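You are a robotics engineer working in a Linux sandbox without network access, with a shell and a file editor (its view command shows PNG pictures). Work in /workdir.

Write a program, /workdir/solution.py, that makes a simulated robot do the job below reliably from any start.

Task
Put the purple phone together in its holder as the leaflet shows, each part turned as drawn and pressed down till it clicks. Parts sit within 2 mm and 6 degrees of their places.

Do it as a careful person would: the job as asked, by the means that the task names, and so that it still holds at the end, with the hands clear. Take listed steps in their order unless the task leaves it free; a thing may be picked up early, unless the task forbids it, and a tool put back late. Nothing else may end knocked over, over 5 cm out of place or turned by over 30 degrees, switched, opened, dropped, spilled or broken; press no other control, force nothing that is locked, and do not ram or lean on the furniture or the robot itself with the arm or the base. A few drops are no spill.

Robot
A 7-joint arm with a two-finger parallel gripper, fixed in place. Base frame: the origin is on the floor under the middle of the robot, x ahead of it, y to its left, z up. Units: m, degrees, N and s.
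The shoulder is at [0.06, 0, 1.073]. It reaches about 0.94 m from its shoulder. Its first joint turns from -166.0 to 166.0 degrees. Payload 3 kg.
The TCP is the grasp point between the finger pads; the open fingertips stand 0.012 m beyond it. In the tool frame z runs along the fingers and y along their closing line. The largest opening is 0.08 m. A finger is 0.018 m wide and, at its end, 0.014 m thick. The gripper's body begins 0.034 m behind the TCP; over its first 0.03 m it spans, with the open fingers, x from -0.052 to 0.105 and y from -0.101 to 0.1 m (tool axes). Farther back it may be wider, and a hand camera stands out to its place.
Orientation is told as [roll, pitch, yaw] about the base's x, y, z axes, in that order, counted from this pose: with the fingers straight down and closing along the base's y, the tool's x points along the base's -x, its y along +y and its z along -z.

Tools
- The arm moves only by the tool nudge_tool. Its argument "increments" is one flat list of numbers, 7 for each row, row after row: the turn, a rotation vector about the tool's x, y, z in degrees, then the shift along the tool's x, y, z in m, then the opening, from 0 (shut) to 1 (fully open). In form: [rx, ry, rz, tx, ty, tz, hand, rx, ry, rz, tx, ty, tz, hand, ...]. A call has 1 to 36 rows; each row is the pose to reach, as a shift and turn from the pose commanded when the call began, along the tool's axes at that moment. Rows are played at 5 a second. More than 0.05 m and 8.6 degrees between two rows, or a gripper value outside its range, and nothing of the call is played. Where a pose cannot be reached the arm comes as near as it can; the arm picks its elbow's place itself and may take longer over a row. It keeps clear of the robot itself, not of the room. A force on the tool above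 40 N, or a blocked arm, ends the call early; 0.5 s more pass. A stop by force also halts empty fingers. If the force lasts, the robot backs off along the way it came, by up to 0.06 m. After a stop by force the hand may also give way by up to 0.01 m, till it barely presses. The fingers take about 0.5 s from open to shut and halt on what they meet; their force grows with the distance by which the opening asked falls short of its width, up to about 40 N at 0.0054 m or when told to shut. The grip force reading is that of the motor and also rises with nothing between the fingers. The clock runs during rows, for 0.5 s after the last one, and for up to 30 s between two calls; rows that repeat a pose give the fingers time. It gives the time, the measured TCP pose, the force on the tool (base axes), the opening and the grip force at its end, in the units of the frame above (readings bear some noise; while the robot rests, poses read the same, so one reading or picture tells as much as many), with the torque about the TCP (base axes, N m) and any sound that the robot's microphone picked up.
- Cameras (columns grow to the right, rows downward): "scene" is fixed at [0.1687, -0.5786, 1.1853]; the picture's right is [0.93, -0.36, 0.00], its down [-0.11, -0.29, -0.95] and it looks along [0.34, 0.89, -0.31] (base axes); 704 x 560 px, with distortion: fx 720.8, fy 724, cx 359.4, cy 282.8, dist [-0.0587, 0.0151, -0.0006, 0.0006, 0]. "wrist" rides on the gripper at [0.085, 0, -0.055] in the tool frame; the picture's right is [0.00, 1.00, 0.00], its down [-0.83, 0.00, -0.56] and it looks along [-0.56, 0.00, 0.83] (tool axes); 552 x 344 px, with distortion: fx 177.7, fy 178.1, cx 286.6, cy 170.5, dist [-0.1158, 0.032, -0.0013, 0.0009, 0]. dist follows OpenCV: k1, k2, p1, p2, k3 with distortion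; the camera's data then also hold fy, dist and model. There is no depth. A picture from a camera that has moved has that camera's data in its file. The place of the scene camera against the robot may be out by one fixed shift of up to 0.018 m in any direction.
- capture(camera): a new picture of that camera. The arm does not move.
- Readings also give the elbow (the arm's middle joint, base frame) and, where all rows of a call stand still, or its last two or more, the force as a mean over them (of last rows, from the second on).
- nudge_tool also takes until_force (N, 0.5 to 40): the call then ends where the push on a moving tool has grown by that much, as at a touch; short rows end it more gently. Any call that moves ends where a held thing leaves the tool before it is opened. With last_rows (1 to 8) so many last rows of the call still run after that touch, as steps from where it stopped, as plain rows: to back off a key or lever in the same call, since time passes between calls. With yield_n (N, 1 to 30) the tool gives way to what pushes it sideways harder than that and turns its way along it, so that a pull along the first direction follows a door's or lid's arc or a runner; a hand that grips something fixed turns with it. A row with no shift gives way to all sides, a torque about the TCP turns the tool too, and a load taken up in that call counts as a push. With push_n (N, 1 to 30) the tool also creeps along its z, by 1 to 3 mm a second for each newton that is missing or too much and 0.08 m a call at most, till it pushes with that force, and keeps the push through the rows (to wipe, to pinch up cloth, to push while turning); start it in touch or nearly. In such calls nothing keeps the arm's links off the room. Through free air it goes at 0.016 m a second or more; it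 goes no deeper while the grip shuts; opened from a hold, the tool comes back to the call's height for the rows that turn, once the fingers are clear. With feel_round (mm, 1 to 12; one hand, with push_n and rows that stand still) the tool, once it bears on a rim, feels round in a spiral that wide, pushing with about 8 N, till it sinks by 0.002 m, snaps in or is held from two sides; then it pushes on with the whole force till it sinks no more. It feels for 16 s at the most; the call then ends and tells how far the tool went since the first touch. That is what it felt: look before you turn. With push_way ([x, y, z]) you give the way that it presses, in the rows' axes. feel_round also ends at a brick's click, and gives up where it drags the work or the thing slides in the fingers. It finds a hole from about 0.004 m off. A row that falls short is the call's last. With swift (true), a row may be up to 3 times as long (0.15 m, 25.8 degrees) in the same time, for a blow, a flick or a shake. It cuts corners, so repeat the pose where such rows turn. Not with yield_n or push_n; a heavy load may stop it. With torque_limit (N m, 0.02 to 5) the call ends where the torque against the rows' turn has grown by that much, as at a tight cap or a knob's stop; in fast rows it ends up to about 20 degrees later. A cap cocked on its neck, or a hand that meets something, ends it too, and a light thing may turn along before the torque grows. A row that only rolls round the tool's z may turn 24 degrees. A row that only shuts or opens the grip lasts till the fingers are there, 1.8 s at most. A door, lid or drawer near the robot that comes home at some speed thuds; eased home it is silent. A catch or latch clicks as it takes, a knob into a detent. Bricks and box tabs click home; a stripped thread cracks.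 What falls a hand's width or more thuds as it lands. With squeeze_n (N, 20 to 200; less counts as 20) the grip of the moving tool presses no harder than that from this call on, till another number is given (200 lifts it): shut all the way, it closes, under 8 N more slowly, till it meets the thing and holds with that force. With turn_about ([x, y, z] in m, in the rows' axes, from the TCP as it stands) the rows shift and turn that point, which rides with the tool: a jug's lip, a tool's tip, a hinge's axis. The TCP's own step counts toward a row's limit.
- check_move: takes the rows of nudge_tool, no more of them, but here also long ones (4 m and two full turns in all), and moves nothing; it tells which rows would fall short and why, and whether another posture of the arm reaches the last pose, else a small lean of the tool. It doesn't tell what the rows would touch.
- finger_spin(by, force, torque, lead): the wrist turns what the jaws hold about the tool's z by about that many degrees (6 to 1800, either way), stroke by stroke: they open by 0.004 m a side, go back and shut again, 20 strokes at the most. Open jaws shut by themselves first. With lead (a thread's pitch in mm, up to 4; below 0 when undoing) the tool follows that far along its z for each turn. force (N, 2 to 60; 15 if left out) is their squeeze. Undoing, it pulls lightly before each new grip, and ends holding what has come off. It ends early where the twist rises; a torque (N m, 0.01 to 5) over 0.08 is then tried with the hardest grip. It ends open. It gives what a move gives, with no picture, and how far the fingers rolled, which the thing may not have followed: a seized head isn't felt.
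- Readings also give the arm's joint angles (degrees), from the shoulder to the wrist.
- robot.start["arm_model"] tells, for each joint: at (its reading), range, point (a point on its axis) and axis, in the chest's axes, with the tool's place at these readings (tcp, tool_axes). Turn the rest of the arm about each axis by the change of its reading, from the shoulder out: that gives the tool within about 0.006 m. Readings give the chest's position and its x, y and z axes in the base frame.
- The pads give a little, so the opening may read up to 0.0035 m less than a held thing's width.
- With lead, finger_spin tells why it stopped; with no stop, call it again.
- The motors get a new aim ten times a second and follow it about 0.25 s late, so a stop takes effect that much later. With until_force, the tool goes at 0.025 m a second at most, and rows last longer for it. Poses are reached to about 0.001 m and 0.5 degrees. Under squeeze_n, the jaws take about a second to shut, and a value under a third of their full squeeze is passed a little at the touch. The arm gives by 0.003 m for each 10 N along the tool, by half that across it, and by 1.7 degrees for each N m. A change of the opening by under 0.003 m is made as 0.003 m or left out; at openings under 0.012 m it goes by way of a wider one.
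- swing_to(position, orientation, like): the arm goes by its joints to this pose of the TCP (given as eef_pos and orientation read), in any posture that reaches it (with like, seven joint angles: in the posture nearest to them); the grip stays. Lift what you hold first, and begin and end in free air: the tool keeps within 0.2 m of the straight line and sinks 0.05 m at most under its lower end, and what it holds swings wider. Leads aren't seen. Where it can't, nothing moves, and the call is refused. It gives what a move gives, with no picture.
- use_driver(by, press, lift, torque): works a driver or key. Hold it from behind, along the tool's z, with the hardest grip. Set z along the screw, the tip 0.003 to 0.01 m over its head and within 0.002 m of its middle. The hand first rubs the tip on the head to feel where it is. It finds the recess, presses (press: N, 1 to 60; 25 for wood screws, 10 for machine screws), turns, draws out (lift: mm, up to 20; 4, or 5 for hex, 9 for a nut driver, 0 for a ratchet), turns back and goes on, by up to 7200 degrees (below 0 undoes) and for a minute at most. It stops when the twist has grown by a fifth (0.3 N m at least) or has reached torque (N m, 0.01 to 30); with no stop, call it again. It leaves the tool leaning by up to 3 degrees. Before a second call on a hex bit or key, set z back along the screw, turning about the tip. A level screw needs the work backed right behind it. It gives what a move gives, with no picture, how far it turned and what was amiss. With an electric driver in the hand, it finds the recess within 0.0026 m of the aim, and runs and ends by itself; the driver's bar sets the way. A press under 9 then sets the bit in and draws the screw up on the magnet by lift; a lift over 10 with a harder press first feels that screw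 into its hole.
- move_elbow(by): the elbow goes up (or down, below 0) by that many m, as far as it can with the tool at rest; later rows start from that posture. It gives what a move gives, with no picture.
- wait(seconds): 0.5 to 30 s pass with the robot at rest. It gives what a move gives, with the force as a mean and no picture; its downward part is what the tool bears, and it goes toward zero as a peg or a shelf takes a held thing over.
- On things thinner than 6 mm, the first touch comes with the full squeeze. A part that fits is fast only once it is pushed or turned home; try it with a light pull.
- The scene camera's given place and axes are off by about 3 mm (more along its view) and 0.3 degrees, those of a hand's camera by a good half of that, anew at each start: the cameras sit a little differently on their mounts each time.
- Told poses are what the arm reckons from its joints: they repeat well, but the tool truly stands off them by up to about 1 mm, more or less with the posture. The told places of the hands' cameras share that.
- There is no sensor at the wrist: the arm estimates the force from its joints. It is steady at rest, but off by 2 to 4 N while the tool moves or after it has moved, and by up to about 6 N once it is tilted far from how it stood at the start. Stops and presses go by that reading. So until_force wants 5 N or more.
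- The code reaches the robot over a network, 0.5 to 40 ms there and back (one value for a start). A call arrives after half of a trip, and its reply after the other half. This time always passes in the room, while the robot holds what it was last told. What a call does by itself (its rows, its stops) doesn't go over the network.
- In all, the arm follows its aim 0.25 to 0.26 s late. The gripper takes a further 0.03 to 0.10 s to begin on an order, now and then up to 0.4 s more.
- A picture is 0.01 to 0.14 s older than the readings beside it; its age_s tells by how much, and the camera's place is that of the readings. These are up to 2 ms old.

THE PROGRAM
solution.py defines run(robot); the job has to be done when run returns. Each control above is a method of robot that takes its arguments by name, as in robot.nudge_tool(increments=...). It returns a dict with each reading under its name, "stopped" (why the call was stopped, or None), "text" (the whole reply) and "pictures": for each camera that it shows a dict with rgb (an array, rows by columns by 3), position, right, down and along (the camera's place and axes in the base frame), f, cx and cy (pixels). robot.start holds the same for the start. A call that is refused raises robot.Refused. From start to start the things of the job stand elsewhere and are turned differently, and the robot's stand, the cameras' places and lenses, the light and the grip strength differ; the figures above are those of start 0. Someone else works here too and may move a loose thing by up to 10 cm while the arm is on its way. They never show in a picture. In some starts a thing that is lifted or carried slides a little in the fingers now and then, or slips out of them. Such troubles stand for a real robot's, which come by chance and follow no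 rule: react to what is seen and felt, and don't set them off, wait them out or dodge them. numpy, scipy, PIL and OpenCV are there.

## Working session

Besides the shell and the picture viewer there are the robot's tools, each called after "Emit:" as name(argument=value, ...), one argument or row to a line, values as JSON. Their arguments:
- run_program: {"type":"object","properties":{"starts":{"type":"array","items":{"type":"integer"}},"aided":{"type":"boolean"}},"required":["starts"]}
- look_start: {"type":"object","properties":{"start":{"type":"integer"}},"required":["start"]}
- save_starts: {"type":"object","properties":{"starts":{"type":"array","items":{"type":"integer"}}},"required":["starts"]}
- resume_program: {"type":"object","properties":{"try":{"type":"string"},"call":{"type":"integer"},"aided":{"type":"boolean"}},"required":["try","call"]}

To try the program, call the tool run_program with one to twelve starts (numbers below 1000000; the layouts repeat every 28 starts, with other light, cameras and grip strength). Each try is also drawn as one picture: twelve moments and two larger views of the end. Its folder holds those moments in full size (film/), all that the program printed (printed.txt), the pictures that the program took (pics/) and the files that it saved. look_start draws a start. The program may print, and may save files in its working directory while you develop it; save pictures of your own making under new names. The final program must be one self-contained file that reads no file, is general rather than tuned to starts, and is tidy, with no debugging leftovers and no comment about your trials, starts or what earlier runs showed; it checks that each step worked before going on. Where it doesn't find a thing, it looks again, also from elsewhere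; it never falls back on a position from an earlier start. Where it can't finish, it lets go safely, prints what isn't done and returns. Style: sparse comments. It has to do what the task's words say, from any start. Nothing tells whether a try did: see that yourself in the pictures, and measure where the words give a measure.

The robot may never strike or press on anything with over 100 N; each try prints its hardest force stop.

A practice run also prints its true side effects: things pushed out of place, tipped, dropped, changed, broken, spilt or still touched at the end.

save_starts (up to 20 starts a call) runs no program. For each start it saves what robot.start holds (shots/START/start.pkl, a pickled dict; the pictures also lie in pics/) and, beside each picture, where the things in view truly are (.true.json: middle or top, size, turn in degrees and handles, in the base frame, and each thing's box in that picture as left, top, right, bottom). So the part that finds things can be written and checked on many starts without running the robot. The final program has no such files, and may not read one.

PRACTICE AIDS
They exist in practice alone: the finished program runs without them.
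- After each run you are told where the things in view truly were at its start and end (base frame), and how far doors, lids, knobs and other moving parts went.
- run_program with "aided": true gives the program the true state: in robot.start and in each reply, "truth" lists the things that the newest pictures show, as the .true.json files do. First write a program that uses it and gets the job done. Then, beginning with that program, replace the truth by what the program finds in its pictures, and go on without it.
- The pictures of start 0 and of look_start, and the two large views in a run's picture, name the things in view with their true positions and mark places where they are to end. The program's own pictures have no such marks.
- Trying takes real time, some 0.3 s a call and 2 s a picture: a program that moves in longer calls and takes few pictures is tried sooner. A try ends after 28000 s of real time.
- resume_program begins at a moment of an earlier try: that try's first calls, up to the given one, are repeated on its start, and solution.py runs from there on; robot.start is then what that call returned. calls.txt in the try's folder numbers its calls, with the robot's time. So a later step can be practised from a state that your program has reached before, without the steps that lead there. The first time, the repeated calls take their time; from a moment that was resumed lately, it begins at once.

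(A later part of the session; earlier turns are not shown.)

Emit:
run_program(
  starts=[197,204,200,207],
  aided=true,
)

```text
start 197: the program ran to its end; ended at 1486 s after 1177 calls; force stops 0; side effects: ph sim is still touched; picture: runs/070_start197/film.png
truly, at the start (base frame, m): phone chassis middle [0.473, 0.526, 0.755], turned -95.0 degrees; logic board middle [0.567, 0.517, 0.753], turned -95.0 degrees; port board middle [0.652, 0.13, 0.753], turned -86.0 degrees; selfie camera middle [0.656, 0.076, 0.753], turned -86.0 degrees; ear speaker middle [0.66, 0.022, 0.753], turned -86.0 degrees; headphone module middle [0.665, -0.032, 0.753], turned -86.0 degrees; speaker block middle [0.602, 0.126, 0.754], turned -86.0 degrees; coin motor middle [0.606, 0.072, 0.753], turned -86.0 degrees; wide camera middle [0.611, 0.018, 0.753], turned -86.0 degrees; zoom camera middle [0.615, -0.036, 0.753], turned -86.0 degrees; square shield middle [0.55, 0.122, 0.752], turned -86.0 degrees; long shield middle [0.555, 0.068, 0.752], turned -86.0 degrees; micro sim middle [0.559, 0.014, 0.751], turned -86.0 degrees; memory card middle [0.563, -0.04, 0.751], turned -86.0 degrees; link board middle [0.498, 0.118, 0.752], turned -86.0 degrees; pouch battery middle [0.716, 0.108, 0.753], turned -86.0 degrees
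truly, at the end (base frame, m): port board middle [0.653, 0.132, 0.753], turned -86.0 degrees; selfie camera middle [0.657, 0.078, 0.753], turned -86.0 degrees; ear speaker middle [0.66, 0.025, 0.753], turned -86.0 degrees; headphone module middle [0.664, -0.029, 0.753], turned -86.0 degrees; coin motor middle [0.607, 0.075, 0.753], turned -86.0 degrees; wide camera middle [0.61, 0.021, 0.753], turned -86.0 degrees; zoom camera middle [0.614, -0.033, 0.753], turned -86.0 degrees; square shield middle [0.551, 0.125, 0.752], turned -86.0 degrees; long shield middle [0.555, 0.072, 0.752], turned -86.0 degrees; micro sim middle [0.562, 0.027, 0.78], turned -85.0 degrees; memory card middle [0.562, -0.036, 0.751], turned -87.0 degrees; pouch battery middle [0.717, 0.109, 0.753], turned -86.0 degrees; charging coil middle [0.724, 0.002, 0.752], turned -86.0 degrees; antenna cover middle [0.503, 0.068, 0.754], turned 4.0 degrees; camera bezel middle [0.507, 0.014, 0.752], turned 4.0 degrees; small parts rest middle [0.612, 0.048, 0.748], turned -86.0 degrees

start 204: the program ran to its end; ended at 599 s after 501 calls; force stops 0; side effects: none; picture: runs/070_start204/film.png
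truly, at the start (base frame, m): phone chassis middle [0.004, 0.651, 0.755], turned -36.0 degrees; logic board middle [0.058, 0.728, 0.753], turned -36.0 degrees; port board middle [0.352, 0.505, 0.753], turned -54.0 degrees; selfie camera middle [0.384, 0.461, 0.753], turned -54.0 degrees; ear speaker middle [0.416, 0.418, 0.753], turned -54.0 degrees; headphone module middle [0.448, 0.374, 0.753], turned -54.0 degrees; speaker block middle [0.312, 0.475, 0.754], turned -54.0 degrees; coin motor middle [0.344, 0.431, 0.753], turned -54.0 degrees; wide camera middle [0.376, 0.388, 0.753], turned -54.0 degrees; zoom camera middle [0.408, 0.345, 0.753], turned -54.0 degrees; square shield middle [0.27, 0.444, 0.752], turned -54.0 degrees; long shield middle [0.302, 0.4, 0.752], turned -54.0 degrees; micro sim middle [0.334, 0.357, 0.751], turned -54.0 degrees; memory card middle [0.366, 0.314, 0.751], turned -54.0 degrees; link board middle [0.228, 0.413, 0.752], turned -54.0 degrees; pouch battery middle [0.418, 0.52, 0.753], turned -54.0 degrees
truly, at the end (base frame, m): phone chassis middle [0.004, 0.651, 0.755], turned -36.0 degrees; logic board middle [0.058, 0.728, 0.753], turned -36.0 degrees; port board middle [0.353, 0.505, 0.753], turned -53.0 degrees; selfie camera middle [0.385, 0.462, 0.753], turned -53.0 degrees; ear speaker middle [0.417, 0.418, 0.753], turned -53.0 degrees; headphone module middle [0.449, 0.375, 0.753], turned -53.0 degrees; speaker block middle [0.312, 0.475, 0.754], turned -53.0 degrees; coin motor middle [0.345, 0.432, 0.753], turned -53.0 degrees; wide camera middle [0.377, 0.388, 0.753], turned -53.0 degrees; zoom camera middle [0.409, 0.345, 0.753], turned -53.0 degrees; square shield middle [0.271, 0.444, 0.752], turned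 -53.0 degrees; long shield middle [0.303, 0.401, 0.752], turned -53.0 degrees; micro sim middle [0.345, 0.367, 0.743], turned -34.0 degrees; memory card middle [0.377, 0.321, 0.743], turned -50.0 degrees; link board middle [0.229, 0.413, 0.752], turned -53.0 degrees; pouch battery middle [0.418, 0.52, 0.753], turned -53.0 degrees

start 200: the program ran to its end; ended at 831 s after 619 calls; force stops 0; side effects: ph sim is still touched; picture: runs/070_start200/film.png
truly, at the start (base frame, m): phone chassis middle [-0.002, 0.665, 0.755], turned -37.0 degrees; logic board middle [0.054, 0.74, 0.753], turned -37.0 degrees; port board middle [0.342, 0.496, 0.753], turned -57.0 degrees; selfie camera middle [0.371, 0.451, 0.753], turned -57.0 degrees; ear speaker middle [0.4, 0.406, 0.753], turned -57.0 degrees; headphone module middle [0.43, 0.36, 0.753], turned -57.0 degrees; speaker block middle [0.3, 0.469, 0.754], turned -57.0 degrees; coin motor middle [0.329, 0.424, 0.753], turned -57.0 degrees; wide camera middle [0.358, 0.378, 0.753], turned -57.0 degrees; zoom camera middle [0.388, 0.333, 0.753], turned -57.0 degrees; square shield middle [0.256, 0.441, 0.752], turned -57.0 degrees; long shield middle [0.285, 0.395, 0.752], turned -57.0 degrees; micro sim middle [0.315, 0.35, 0.751], turned -57.0 degrees; memory card middle [0.344, 0.305, 0.751], turned -57.0 degrees; link board middle [0.212, 0.412, 0.752], turned -57.0 degrees; pouch battery middle [0.408, 0.507, 0.753], turned -57.0 degrees
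truly, at the end (base frame, m): phone chassis middle [-0.002, 0.665, 0.755], turned -37.0 degrees; logic board middle [0.054, 0.74, 0.753], turned -37.0 degrees; port board middle [0.342, 0.497, 0.753], turned -57.0 degrees; selfie camera middle [0.371, 0.451, 0.753], turned -57.0 degrees; ear speaker middle [0.4, 0.406, 0.753], turned -57.0 degrees; headphone module middle [0.429, 0.361, 0.753], turned -57.0 degrees; coin motor middle [0.329, 0.424, 0.753], turned -57.0 degrees; wide camera middle [0.358, 0.379, 0.753], turned -57.0 degrees; zoom camera middle [0.387, 0.334, 0.753], turned -57.0 degrees; square shield middle [0.256, 0.442, 0.752], turned -57.0 degrees; long shield middle [0.285, 0.396, 0.752], turned -57.0 degrees; micro sim middle [0.309, 0.363, 0.78], turned -82.0 degrees; memory card middle [0.346, 0.303, 0.751], turned -58.0 degrees; pouch battery middle [0.408, 0.508, 0.753], turned -57.0 degrees; charging coil middle [0.467, 0.417, 0.752], turned -57.0 degrees; antenna cover middle [0.241, 0.368, 0.754], turned 33.0 degrees

start 207: the program ran to its end; ended at 267 s after 179 calls; force stops 0; side effects: ph memory is still touched; picture: runs/070_start207/film.png
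truly, at the start (base frame, m): phone chassis middle [0.468, 0.56, 0.755], turned -89.0 degrees; logic board middle [0.562, 0.562, 0.753], turned -89.0 degrees; port board middle [0.605, 0.218, 0.753], turned -88.0 degrees; selfie camera middle [0.606, 0.164, 0.753], turned -88.0 degrees; ear speaker middle [0.607, 0.11, 0.753], turned -88.0 degrees; headphone module middle [0.609, 0.056, 0.753], turned -88.0 degrees; speaker block middle [0.555, 0.216, 0.754], turned -88.0 degrees; coin motor middle [0.556, 0.162, 0.753], turned -88.0 degrees; wide camera middle [0.557, 0.108, 0.753], turned -88.0 degrees; zoom camera middle [0.559, 0.054, 0.753], turned -88.0 degrees; square shield middle [0.503, 0.215, 0.752], turned -88.0 degrees; long shield middle [0.504, 0.161, 0.752], turned -88.0 degrees; micro sim middle [0.506, 0.107, 0.751], turned -88.0 degrees; memory card middle [0.507, 0.053, 0.751], turned -88.0 degrees; link board middle [0.451, 0.214, 0.752], turned -88.0 degrees; pouch battery middle [0.667, 0.192, 0.753], turned -88.0 degrees
truly, at the end (base frame, m): phone chassis middle [0.468, 0.56, 0.755], turned -89.0 degrees; logic board middle [0.562, 0.562, 0.753], turned -89.0 degrees; port board middle [0.61, 0.226, 0.753], turned -91.0 degrees; selfie camera middle [0.61, 0.172, 0.753], turned -91.0 degrees; ear speaker middle [0.599, 0.136, 0.745], turned 174.0 degrees; headphone module middle [0.587, 0.082, 0.745], turned -22.0 degrees; wide camera middle [0.557, 0.138, 0.745], turned 98.0 degrees; zoom camera middle [0.559, 0.08, 0.745], turned -110.0 degrees; square shield middle [0.508, 0.227, 0.752], turned -91.0 degrees; long shield middle [0.508, 0.173, 0.752], turned -91.0 degrees; memory card middle [0.503, 0.061, 0.78], turned -117.0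 degrees; link board middle [0.456, 0.228, 0.752], turned -91.0 degrees; pouch battery middle [0.672, 0.198, 0.753], turned -91.0 degrees; charging coil middle [0.671, 0.093, 0.752], turned -93.0 degrees; antenna cover middle [0.456, 0.174, 0.754], turned -1.0 degrees; back shell middle [0.657, 0.564, 0.754], turned -89.0 degrees
```

```bash
cd /workdir && ls && grep -E ' P | A | B ' runs/070*/log.txt | cut -c1-200 | head -150
```

```text
__pycache__
a.py
arm0.py
arm1.py
arm2.py
ba.pkl
ba.py
bench.py
build.sh
dev.py
drag.py
ed.py
engine.py
ev.py
ex1.py
ex10.py
ex2.py
ex3.py
ex4.py
ex5.py
ex6.py
ex7.py
ex8.py
ex9.py
feat.py
geom.py
hyp.py
lib0.py
mk.py
mk2.py
models0.py
mos.py
ortho2.py
pf.py
pics
pv.py
refine.py
refine2.py
runs
seats.py
shots
show.py
sim.py
solution.py
src
src_v1
src_v2
src_v3
src_v4
src_v5
src_v6
src_v7
src_v8
start0
summ.py
sweep.py
t1.py
t10.py
t11.py
t12.py
t13.py
t14.py
t15.py
t16.py
t17.py
t18.py
t2.py
t3.py
t30.py
t31.py
t32.py
t33.py
t34.py
t35.py
t36.py
t37.py
t38.py
t4.py
t40.py
t41.py
t42.py
t43.py
t44.py
t45.py
t46.py
t47.py
t48.py
t5.py
t6.py
t7.py
t8.py
t9.py
tmp
tr.py
tune.py
tune2.py
vis.py
x1.py
x10.py
x11.py
x12.py
x13.py
x14.py
x15.py
x16.py
x17.py
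x18.py
x19.py
x2.py
x20.py
x21.py
x22.py
x23.py
x24.py
x25.py
x26.py
x27.py
x28.py
x29.py
x3.py
x30.py
x31.py
x32.py
x33.py
x34.py
x35.py
x4.py
x5.py
x6.py
x7.py
x8.py
x9.py
xh.py
runs/070_start197/log.txt:  69   P 6 5.49 10.0 T<0.9 -0.5 0.1 y-0 t5>  
runs/070_start197/log.txt:  72   P 6 6.06 10.4 T<0.9 -0.5 -0.9 y-0 t0>  
runs/070_start197/log.txt:  75   P 6 5.09 9.6 T<0.9 -0.5 0.1 y-0 t6>  
runs/070_start197/log.txt:  78   P 6 5.99 9.6 T<1.0 0.5 0.1 y-1 t6>  
runs/070_start197/log.txt:  81   P 6 4.93 9.6 T<0.9 -0.5 1.1 y-0 t10>  
runs/070_start197/log.txt:  86   P 6 4.95 9.6 T<0.9 -0.5 0.1 y-0 t5>  
runs/070_start197/log.txt:  89   P 6 4.9 10.4 T<0.9 -0.5 0.1 y-0 t0>  
runs/070_start197/log.txt:  92   P 6 5.91 10.4 T<0.9 -0.5 0.1 y-0 t0>  
runs/070_start197/log.txt:  95   P 0 5.37 9.6 T<0.9 -0.5 0.1 y-0 t6>  
runs/070_start197/log.txt: 102   P 0 4.83 10.0 T<0.9 -0.5 -0.9 y-0 t0>  
runs/070_start197/log.txt: 107   P 0 5.32 9.6 T<0.9 -0.5 0.1 y-0 t5>  
runs/070_start197/log.txt: 111   P 0 5.67 9.6 T<0.9 -0.5 2.1 y-0 t12>  
runs/070_start197/log.txt: 114   P 0 5.2 10.0 T<0.9 -0.5 0.1 y-0 t0>  
runs/070_start197/log.txt: 119   P 0 4.85 10.0 T<0.9 -0.5 0.1 y-0 t0>  
runs/070_start197/log.txt: 125   P 0 5.13 10.0 T<0.9 -0.5 -0.9 y-0 t0>  
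runs/070_start197/log.txt: 129   P 0 5.77 10.0 T<1.0 0.5 0.1 y-0 t0>  
runs/070_start197/log.txt: 133   P 0 5.41 9.6 T<1.0 0.5 0.1 y-0 t7>  
runs/070_start197/log.txt: 137   P 0 5.25 9.6 T<0.9 -0.5 1.1 y-0 t10>  
runs/070_start197/log.txt: 140   P 0 5.07 9.6 T<1.0 0.5 0.1 y-0 t7>  
runs/070_start197/log.txt: 144   P 0 6.19 9.2 T<1.0 0.5 1.1 y-0 t13> STUCK T<1.2 2.5 29.1 y-0 t10>
runs/070_start197/log.txt: 148   A down False -8.22 1.08 T<1.1 1.5 -0.9 y-0 t0>
runs/070_start197/log.txt: 148   A open T<1.1 1.5 -0.9 y-0 t0>
runs/070_start197/log.txt: 149   A FREE T<1.1 1.5 -0.9 y-0 t0>
runs/070_start197/log.txt: 152   P 0 5.81 10.0 T<1.0 0.5 -0.9 y-1 t0>  
runs/070_start197/log.txt: 157   P 0 5.22 9.6 T<0.9 -0.5 0.1 y-0 t9>  
runs/070_start197/log.txt: 160   P 0 5.67 9.6 T<1.0 0.5 0.1 y-0 t7>  
runs/070_start197/log.txt: 164   P 0 5.56 10.0 T<0.9 -0.5 0.1 y-0 t0>  
runs/070_start197/log.txt: 170   P 0 5.99 10.0 T<1.0 0.5 0.1 y-0 t0>  
runs/070_start197/log.txt: 172   P 0 5.66 10.0 T<1.0 0.5 0.1 y-0 t0>  
runs/070_start197/log.txt: 177   P 0 5.94 10.0 T<1.0 0.5 0.1 y-0 t0>  
runs/070_start197/log.txt: 181   P 0 5.16 9.6 T<1.0 0.5 0.1 y-0 t8>  
runs/070_start197/log.txt: 187   P 0 6.07 9.2 T<1.0 0.5 0.1 y-0 t12>  
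runs/070_start197/log.txt: 190   P 0 5.36 9.6 T<0.9 -0.5 0.1 y-0 t7>  
runs/070_start197/log.txt: 195   P 0 6.01 10.0 T<0.9 -0.5 0.1 y-0 t0>  
runs/070_start197/log.txt: 198   P 0 6.09 10.0 T<0.9 -0.5 -0.9 y-0 t0>  
runs/070_start197/log.txt: 202   P 0 5.34 9.6 T<1.0 0.5 0.1 y-0 t7>  
runs/070_start197/log.txt: 205   P 0 5.35 9.6 T<1.0 0.5 0.1 y-0 t9>  
runs/070_start197/log.txt: 208   P 0 5.13 10.0 T<1.0 0.5 0.1 y1 t2>  
runs/070_start197/log.txt: 211   P 0 5.56 9.6 T<-0.1 -0.4 0.1 y-1 t6>  
runs/070_start197/log.txt: 215   P 0 4.93 10.0 T<-0.1 -0.4 0.1 y-0 t2>  
runs/070_start197/log.txt: 218   P 0 6.01 10.0 T<0.0 0.6 -0.9 y-0 t0>  
runs/070_start197/log.txt: 221   P 0 4.95 10.0 T<-0.1 -0.4 0.1 y1 t2>  
runs/070_start197/log.txt: 226   P 0 5.34 10.0 T<-0.1 -0.4 0.1 y-0 t4>  
runs/070_start197/log.txt: 232   P 6 6.12 10.7 T<0.6 -0.4 -0.1 y-0 t6>  
runs/070_start197/log.txt: 249   P 6 5.93 11.1 T<0.6 -0.4 -0.1 y-0 t5>  
runs/070_start197/log.txt: 252   P 6 5.56 11.5 T<0.6 -0.4 -1.1 y-0 t0>  
runs/070_start197/log.txt: 256   P 6 5.47 10.7 T<0.6 -0.4 -0.1 y-0 t10>  
runs/070_start197/log.txt: 266   P 6 5.53 11.1 T<0.6 -0.4 -1.1 y-0 t0>  
runs/070_start197/log.txt: 271   P 6 5.45 10.7 T<0.6 -0.4 -0.1 y-0 t9>  
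runs/070_start197/log.txt: 277   P 6 5.85 10.7 T<0.6 -0.4 -0.1 y-0 t7>  
runs/070_start197/log.txt: 291   P 6 5.37 10.7 T<0.6 -0.4 -0.1 y-0 t6>  
runs/070_start197/log.txt: 294   P 0 6.08 11.1 T<0.6 -0.4 -0.1 y-0 t0>  
runs/070_start197/log.txt: 308   P 0 5.07 10.7 T<-0.3 0.6 -0.1 y-0 t7>  
runs/070_start197/log.txt: 316   P 0 4.81 11.1 T<0.6 -0.4 -1.1 y-0 t0>  
runs/070_start197/log.txt: 327   P 0 6.17 11.1 T<-0.3 0.6 -0.1 y-0 t0>  
runs/070_start197/log.txt: 337   P 0 5.86 11.1 T<-0.4 -0.4 -0.1 y-0 t5>  
runs/070_start197/log.txt: 346   P 0 4.81 11.1 T<-0.3 0.6 -0.1 y-0 t1>  
runs/070_start197/log.txt: 351   P 0 5.56 11.1 T<-0.4 -0.4 -1.1 y-0 t0>  
runs/070_start197/log.txt: 363   P 0 5.85 11.1 T<-0.3 0.6 -0.1 y-0 t1>  
runs/070_start197/log.txt: 374   P 0 4.86 10.7 T<-0.4 -0.4 -0.1 y-0 t5>  
runs/070_start197/log.txt: 377   P 0 5.35 11.1 T<-0.3 0.6 -0.1 y-0 t1>  
runs/070_start197/log.txt: 382   P 0 5.92 10.7 T<-0.4 -0.4 -0.1 y-0 t8>  
runs/070_start197/log.txt: 389   P 0 5.12 10.7 T<-0.4 -0.4 -0.1 y-0 t5>  
runs/070_start197/log.txt: 397   P 0 5.06 8.9 T<-0.3 0.6 -0.1 y-0 t6> STUCK T<-0.1 3.6 28.9 y-0 t4>
runs/070_start197/log.txt: 401   A down True -6.69 0.94 T<-0.0 4.6 -1.1 y-0 t5>
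runs/070_start197/log.txt: 401   A open T<-0.7 8.7 -1.1 y-0 t6>
runs/070_start197/log.txt: 402   A STILL T<0.3 8.6 28.9 y-0 t3>
runs/070_start197/log.txt: 406   B STILL T<-12.1 4.5 27.9 y1 t5>
runs/070_start200/log.txt:  86   P 6 5.86 10.1 T<-0.2 0.1 0.1 y-1 t5>  
runs/070_start200/log.txt:  99   P 6 5.72 9.7 T<-0.2 0.1 0.1 y-1 t9>  
runs/070_start200/log.txt: 112   P 6 6.01 10.3 T<-0.2 0.1 -0.9 y0 t0>  
runs/070_start200/log.txt: 115   P 6 5.51 10.0 T<-0.2 0.1 -0.9 y0 t0>  
runs/070_start200/log.txt: 120   P 6 5.21 9.9 T<-0.2 0.1 -0.9 y0 t0>  
runs/070_start200/log.txt: 123   P 6 6.09 10.1 T<-0.2 0.1 0.1 y-1 t5>  
runs/070_start200/log.txt: 131   P 6 5.54 10.1 T<-0.2 0.1 -0.9 y-1 t0>  
runs/070_start200/log.txt: 134   P 6 5.64 10.1 T<-0.2 0.1 0.1 y0 t1>  
runs/070_start200/log.txt: 139   P 0 5.31 10.0 T<-0.2 0.1 0.1 y-1 t1>  
runs/070_start200/log.txt: 144   P 0 4.88 10.0 T<-0.2 0.1 0.1 y0 t1>  
runs/070_start200/log.txt: 155   P 0 5.64 9.6 T<-0.7 -0.7 0.1 y0 t5>  
runs/070_start200/log.txt: 160   P 0 5.04 10.0 T<-0.2 0.1 0.1 y-1 t5>  
runs/070_start200/log.txt: 170   P 0 6.11 9.9 T<2.9 -0.6 2.1 y0 t9>  
runs/070_start200/log.txt: 178   P 0 6.0 10.0 T<-0.2 -0.5 -0.3 y-0 t1>  
runs/070_start200/log.txt: 183   P 0 5.87 10.0 T<-0.2 -0.5 -1.3 y-0 t0>  
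runs/070_start200/log.txt: 197   P 0 6.14 10.1 T<-0.2 -0.5 -0.3 y-0 t1>  
runs/070_start200/log.txt: 200   P 0 6.04 9.6 T<-0.2 -0.5 -0.3 y-0 t11>  
runs/070_start200/log.txt: 205   P 0 5.22 9.7 T<-0.2 -0.5 -0.3 y-0 t7>  
runs/070_start200/log.txt: 209   P 0 6.18 9.6 T<-0.2 -0.5 -0.3 y-0 t9>  
runs/070_start200/log.txt: 214   P 0 4.9 10.0 T<-1.0 0.1 -0.3 y-0 t0>  
runs/070_start200/log.txt: 218   P 0 5.61 9.9 T<-0.2 -0.5 -1.3 y-0 t0>  
runs/070_start200/log.txt: 231   P 0 5.58 10.0 T<-0.2 -0.5 -0.3 y-1 t2>  
runs/070_start200/log.txt: 235   P 0 6.17 10.0 T<-0.2 -0.5 -0.3 y-0 t0>  
runs/070_start200/log.txt: 242   P 0 5.92 10.1 T<-0.2 -0.5 -0.3 y-0 t1>  
runs/070_start200/log.txt: 244   P 0 5.0 10.0 T<-0.2 -0.5 -0.3 y1 t1>  
runs/070_start200/log.txt: 249   P 0 5.55 10.0 T<-1.0 0.1 -1.3 y-0 t0>  
runs/070_start200/log.txt: 254   P 6 5.86 11.3 T<0.2 -0.6 -0.4 y-0 t4>  
runs/070_start200/log.txt: 259   P 6 6.15 9.9 T<-2.3 1.1 -0.4 y-20 t6> STUCK T<-1.5 0.5 28.6 y-21 t6>
runs/070_start200/log.txt: 263   A down True -6.7 3.32 T<-2.3 1.1 -1.4 y-23 t0>
runs/070_start200/log.txt: 263   A open T<-2.1 6.9 -1.4 y-25 t5>
runs/070_start200/log.txt: 264   A STILL T<-2.1 6.9 27.6 y-25 t2>
runs/070_start200/log.txt: 267   B STILL T<-13.9 1.5 27.6 y-25 t2>
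runs/070_start204/log.txt:  54   P 6 6.15 10.3 T<0.7 0.3 -0.6 y-0 t0>  
runs/070_start204/log.txt:  58   P 6 5.97 10.3 T<0.1 -0.5 -0.6 y-0 t0>  
runs/070_start204/log.txt:  60   P 6 4.89 10.0 T<0.1 -0.5 -0.6 y-0 t0>  
runs/070_start204/log.txt:  65   P 6 5.63 10.3 T<0.7 0.3 -0.6 y1 t0>  
runs/070_start204/log.txt:  67   P 6 6.19 10.3 T<0.7 0.3 -0.6 y-0 t0>  
runs/070_start204/log.txt:  70   P 6 5.41 10.0 T<0.7 0.3 -0.6 y-0 t0>  
runs/070_start204/log.txt:  77   P 6 5.63 10.3 T<0.7 0.3 -0.6 y-0 t0>  
runs/070_start204/log.txt:  80   P 6 6.09 10.3 T<0.1 -0.5 0.4 y-0 t1>  
runs/070_start204/log.txt:  82   P 0 5.11 10.0 T<0.7 0.3 0.4 y-0 t0>  
runs/070_start204/log.txt:  87   P 0 5.51 10.3 T<0.7 0.3 0.4 y-0 t1>  
runs/070_start204/log.txt:  89   P 0 5.82 10.0 T<0.7 0.3 0.4 y-0 t0>  
runs/070_start204/log.txt:  94   P 0 6.13 9.5 T<1.5 -0.3 0.4 y-0 t9> STUCK T<1.1 -2.5 30.4 y-0 t22>
runs/070_start204/log.txt:  98   A down True -8.28 1.73 T<1.4 -3.9 0.4 y-0 t40>
runs/070_start204/log.txt:  98   A open T<1.4 -8.9 0.4 y-0 t38>
runs/070_start204/log.txt:  99   A STILL T<1.4 -8.9 31.4 y-0 t38>
runs/070_start204/log.txt: 102   B FREE T<0.4 11.7 -8.6 y4 t180>
runs/070_start204/log.txt: 109   P 6 4.92 11.0 T<0.6 0.3 0.3 y0 t1>  
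runs/070_start204/log.txt: 112   P 6 6.13 11.2 T<0.6 0.3 0.3 y0 t1>  
runs/070_start204/log.txt: 116   P 6 5.36 11.0 T<0.6 0.3 -0.7 y0 t0>  
runs/070_start204/log.txt: 122   P 6 5.1 11.0 T<0.6 0.3 0.3 y-1 t1>  
runs/070_start204/log.txt: 130   P 6 5.23 11.0 T<0.6 0.3 0.3 y0 t1>  
runs/070_start204/log.txt: 141   P 6 5.53 11.2 T<0.6 0.3 -0.7 y1 t0>  
runs/070_start204/log.txt: 145   P 6 6.13 11.2 T<-0.2 0.9 0.3 y0 t1>  
runs/070_start204/log.txt: 149   P 6 5.06 11.0 T<0.2 -0.2 -0.8 y0 t0>  
runs/070_start204/log.txt: 155   P 0 4.97 11.0 T<0.2 -0.2 0.2 y0 t4>  
runs/070_start204/log.txt: 162   P 0 5.87 11.0 T<0.2 -0.2 -0.8 y0 t0>  
runs/070_start204/log.txt: 167   P 0 5.06 11.0 T<0.2 -0.2 -0.8 y0 t0>  
runs/070_start204/log.txt: 171   P 0 5.14 11.0 T<0.2 -0.2 -0.8 y0 t0>  
runs/070_start204/log.txt: 175   P 0 5.21 11.0 T<0.2 -0.2 -0.8 y0 t0>  
runs/070_start204/log.txt: 180   P 0 6.09 11.0 T<0.2 -0.2 -0.8 y-1 t0>  
runs/070_start204/log.txt: 186   P 0 4.96 11.0 T<0.8 0.6 0.2 y0 t1>  
runs/070_start204/log.txt: 191   P 0 5.83 11.0 T<1.0 -0.8 0.2 y0 t2> STUCK T<0.6 -3.0 29.2 y0 t15>
runs/070_start204/log.txt: 194   A down False -8.34 -0.67 T<0.8 -4.4 0.2 y0 t35>
runs/070_start204/log.txt: 194   A open T<0.8 -9.4 0.2 y0 t34>
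runs/070_start204/log.txt: 195   A STILL T<0.8 -9.4 31.2 y0 t34>
runs/070_start204/log.txt: 198   B FREE T<-0.3 12.6 -8.8 y19 t180>
runs/070_start207/log.txt:  79   P 6 5.63 9.6 T<0.7 0.0 0.4 y-0 t9>  
runs/070_start207/log.txt:  91   P 6 6.08 9.7 T<0.7 1.0 1.4 y-0 t9>  
runs/070_start207/log.txt:  96   P 6 5.19 9.8 T<0.7 0.0 0.4 y-0 t5>  
runs/070_start207/log.txt: 100   P 6 5.01 10.2 T<0.7 0.0 0.4 y-0 t1>  
runs/070_start207/log.txt: 103   P 6 4.83 10.0 T<0.7 0.0 0.4 y-1 t1>  
runs/070_start207/log.txt: 110   P 6 5.51 10.2 T<0.7 0.0 0.4 y-0 t1>  
runs/070_start207/log.txt: 118   P 6 4.88 8.0 T<-0.4 -1.0 1.4 y-24 t6> STUCK T<0.6 -1.0 30.4 y-24 t6>
runs/070_start207/log.txt: 121   A down True -5.8 2.33 T<1.6 -1.0 -0.6 y-24 t0>
runs/070_start207/log.txt: 122   A open T<1.5 -8.0 -0.6 y-26 t3>
runs/070_start207/log.txt: 122   A STILL T<1.5 -8.0 27.4 y-26 t1>
runs/070_start207/log.txt: 127   B STILL T<-7.4 -3.8 28.4 y-28 t1>
```

```bash
cd /workdir && cat build.sh && wc -l src/* && cat x35.py
```

```text
#!/bin/bash
cd /workdir
if [ "$1" = final ]; then cat src/p[0-9]*.py | grep -v '#D$' | sed -E 's/, tag=("[^"]*"|part\.name \+ "[^"]*")//; s/\(self, tag=""\)/(self)/' > solution.py
else cat src/p[0-9]*.py src/dev_tail.py $2 > solution.py; fi
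python3 -m py_compile solution.py
   31 src/dev_tail.py
   58 src/p1_geometry.py
   85 src/p2_shapes.py
  112 src/p3_parts.py
  456 src/p4_vision.py
  190 src/p5_arm.py
  653 src/p6_job.py
 1585 total

def xrun(s):
    s.find_holder(); s.touch_pad(); s.calibrate(); s.find_mat("small"); arm = s.arm; rng = np.random.default_rng(int(s.mats["small"][0,3]*1000))
    for name in ("memory card", "micro sim"):
        part = next(p for p in STEPS if p.name == name); log(name); t0 = time.time()
        def now():
            arm.play([arm.aim]); t = [t for t in TRUTH.get("now") or [] if t["name"].endswith(name)]
            if not t: s.look_from(arm.aim, arm.gap); t = [t for t in TRUTH.get("now") or [] if t["name"].endswith(name)]
            return (np.array(t[0]["centre"]) * 1000, t[0]["tilt"]) if t else (np.zeros(3), -1)
        pose = s.find_on_post(part, s.post(part)); last = now()[0]
        for k in range(40):
            if pose is None or time.time() - t0 > 170: break
            pitch = 6 if k < 8 else 0; depth = rng.uniform(4.8, 6.2)
            tool = pose @ hand_at(part.grip[0], 0, -depth, 180, pitch)
            s.travel(tool, part.width + 5); arm.trim_fingers(part.width + 5.27); arm.settle(tool, .4)
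            arm.stroke(arm.width - 5); arm.set_fingers(0); w = arm.width; g = truth(s, part, pose)
            s.let_go(); c, t = now(); stuck = c[2] > pose[2, 3] + 12
            log("  P", pitch, depth, w, g, "STUCK" if stuck else "", truth(s, part, pose) if stuck else "")
            if stuck:
                post = s.post(part); low = post @ hand_at(part.grip[0], 0, -6.5, 180)
                s.travel(low, part.width + 4); arm.move(frame(z=4) @ low, pace=5); arm.move(low, pace=1, touching=True)
                f = arm.feel_down(lowest_tip(low) - 2, step=.5, force=2); log("  A down", f, lowest_tip(arm.pose) - post[2, 3], arm.push, truth(s, part, pose))
                arm.set_fingers(part.width + 14); log("  A open", truth(s, part, pose)); s.rise(); c, t = now(); stuck = c[2] > pose[2, 3] + 12
                log("  A", "STILL" if stuck else "FREE", truth(s, part, pose))
                if stuck:
                    low = post @ hand_at(22, 0, -7.2, 180)
                    s.travel(low, part.width + 4); arm.move(low, pace=3, touching=True); arm.move(post @ hand_at(-12, 0, -7.2, 180), pace=1.5, touching=True)
                    s.rise(); c, t = now(); stuck = c[2] > pose[2, 3] + 12; log("  B", "STILL" if stuck else "FREE", truth(s, part, pose))
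                    if stuck: return
            if t > 3 or np.linalg.norm(c - last) > 1.5: pose = s.find_on_post(part, s.post(part)); last = c
Job.run = xrun
```

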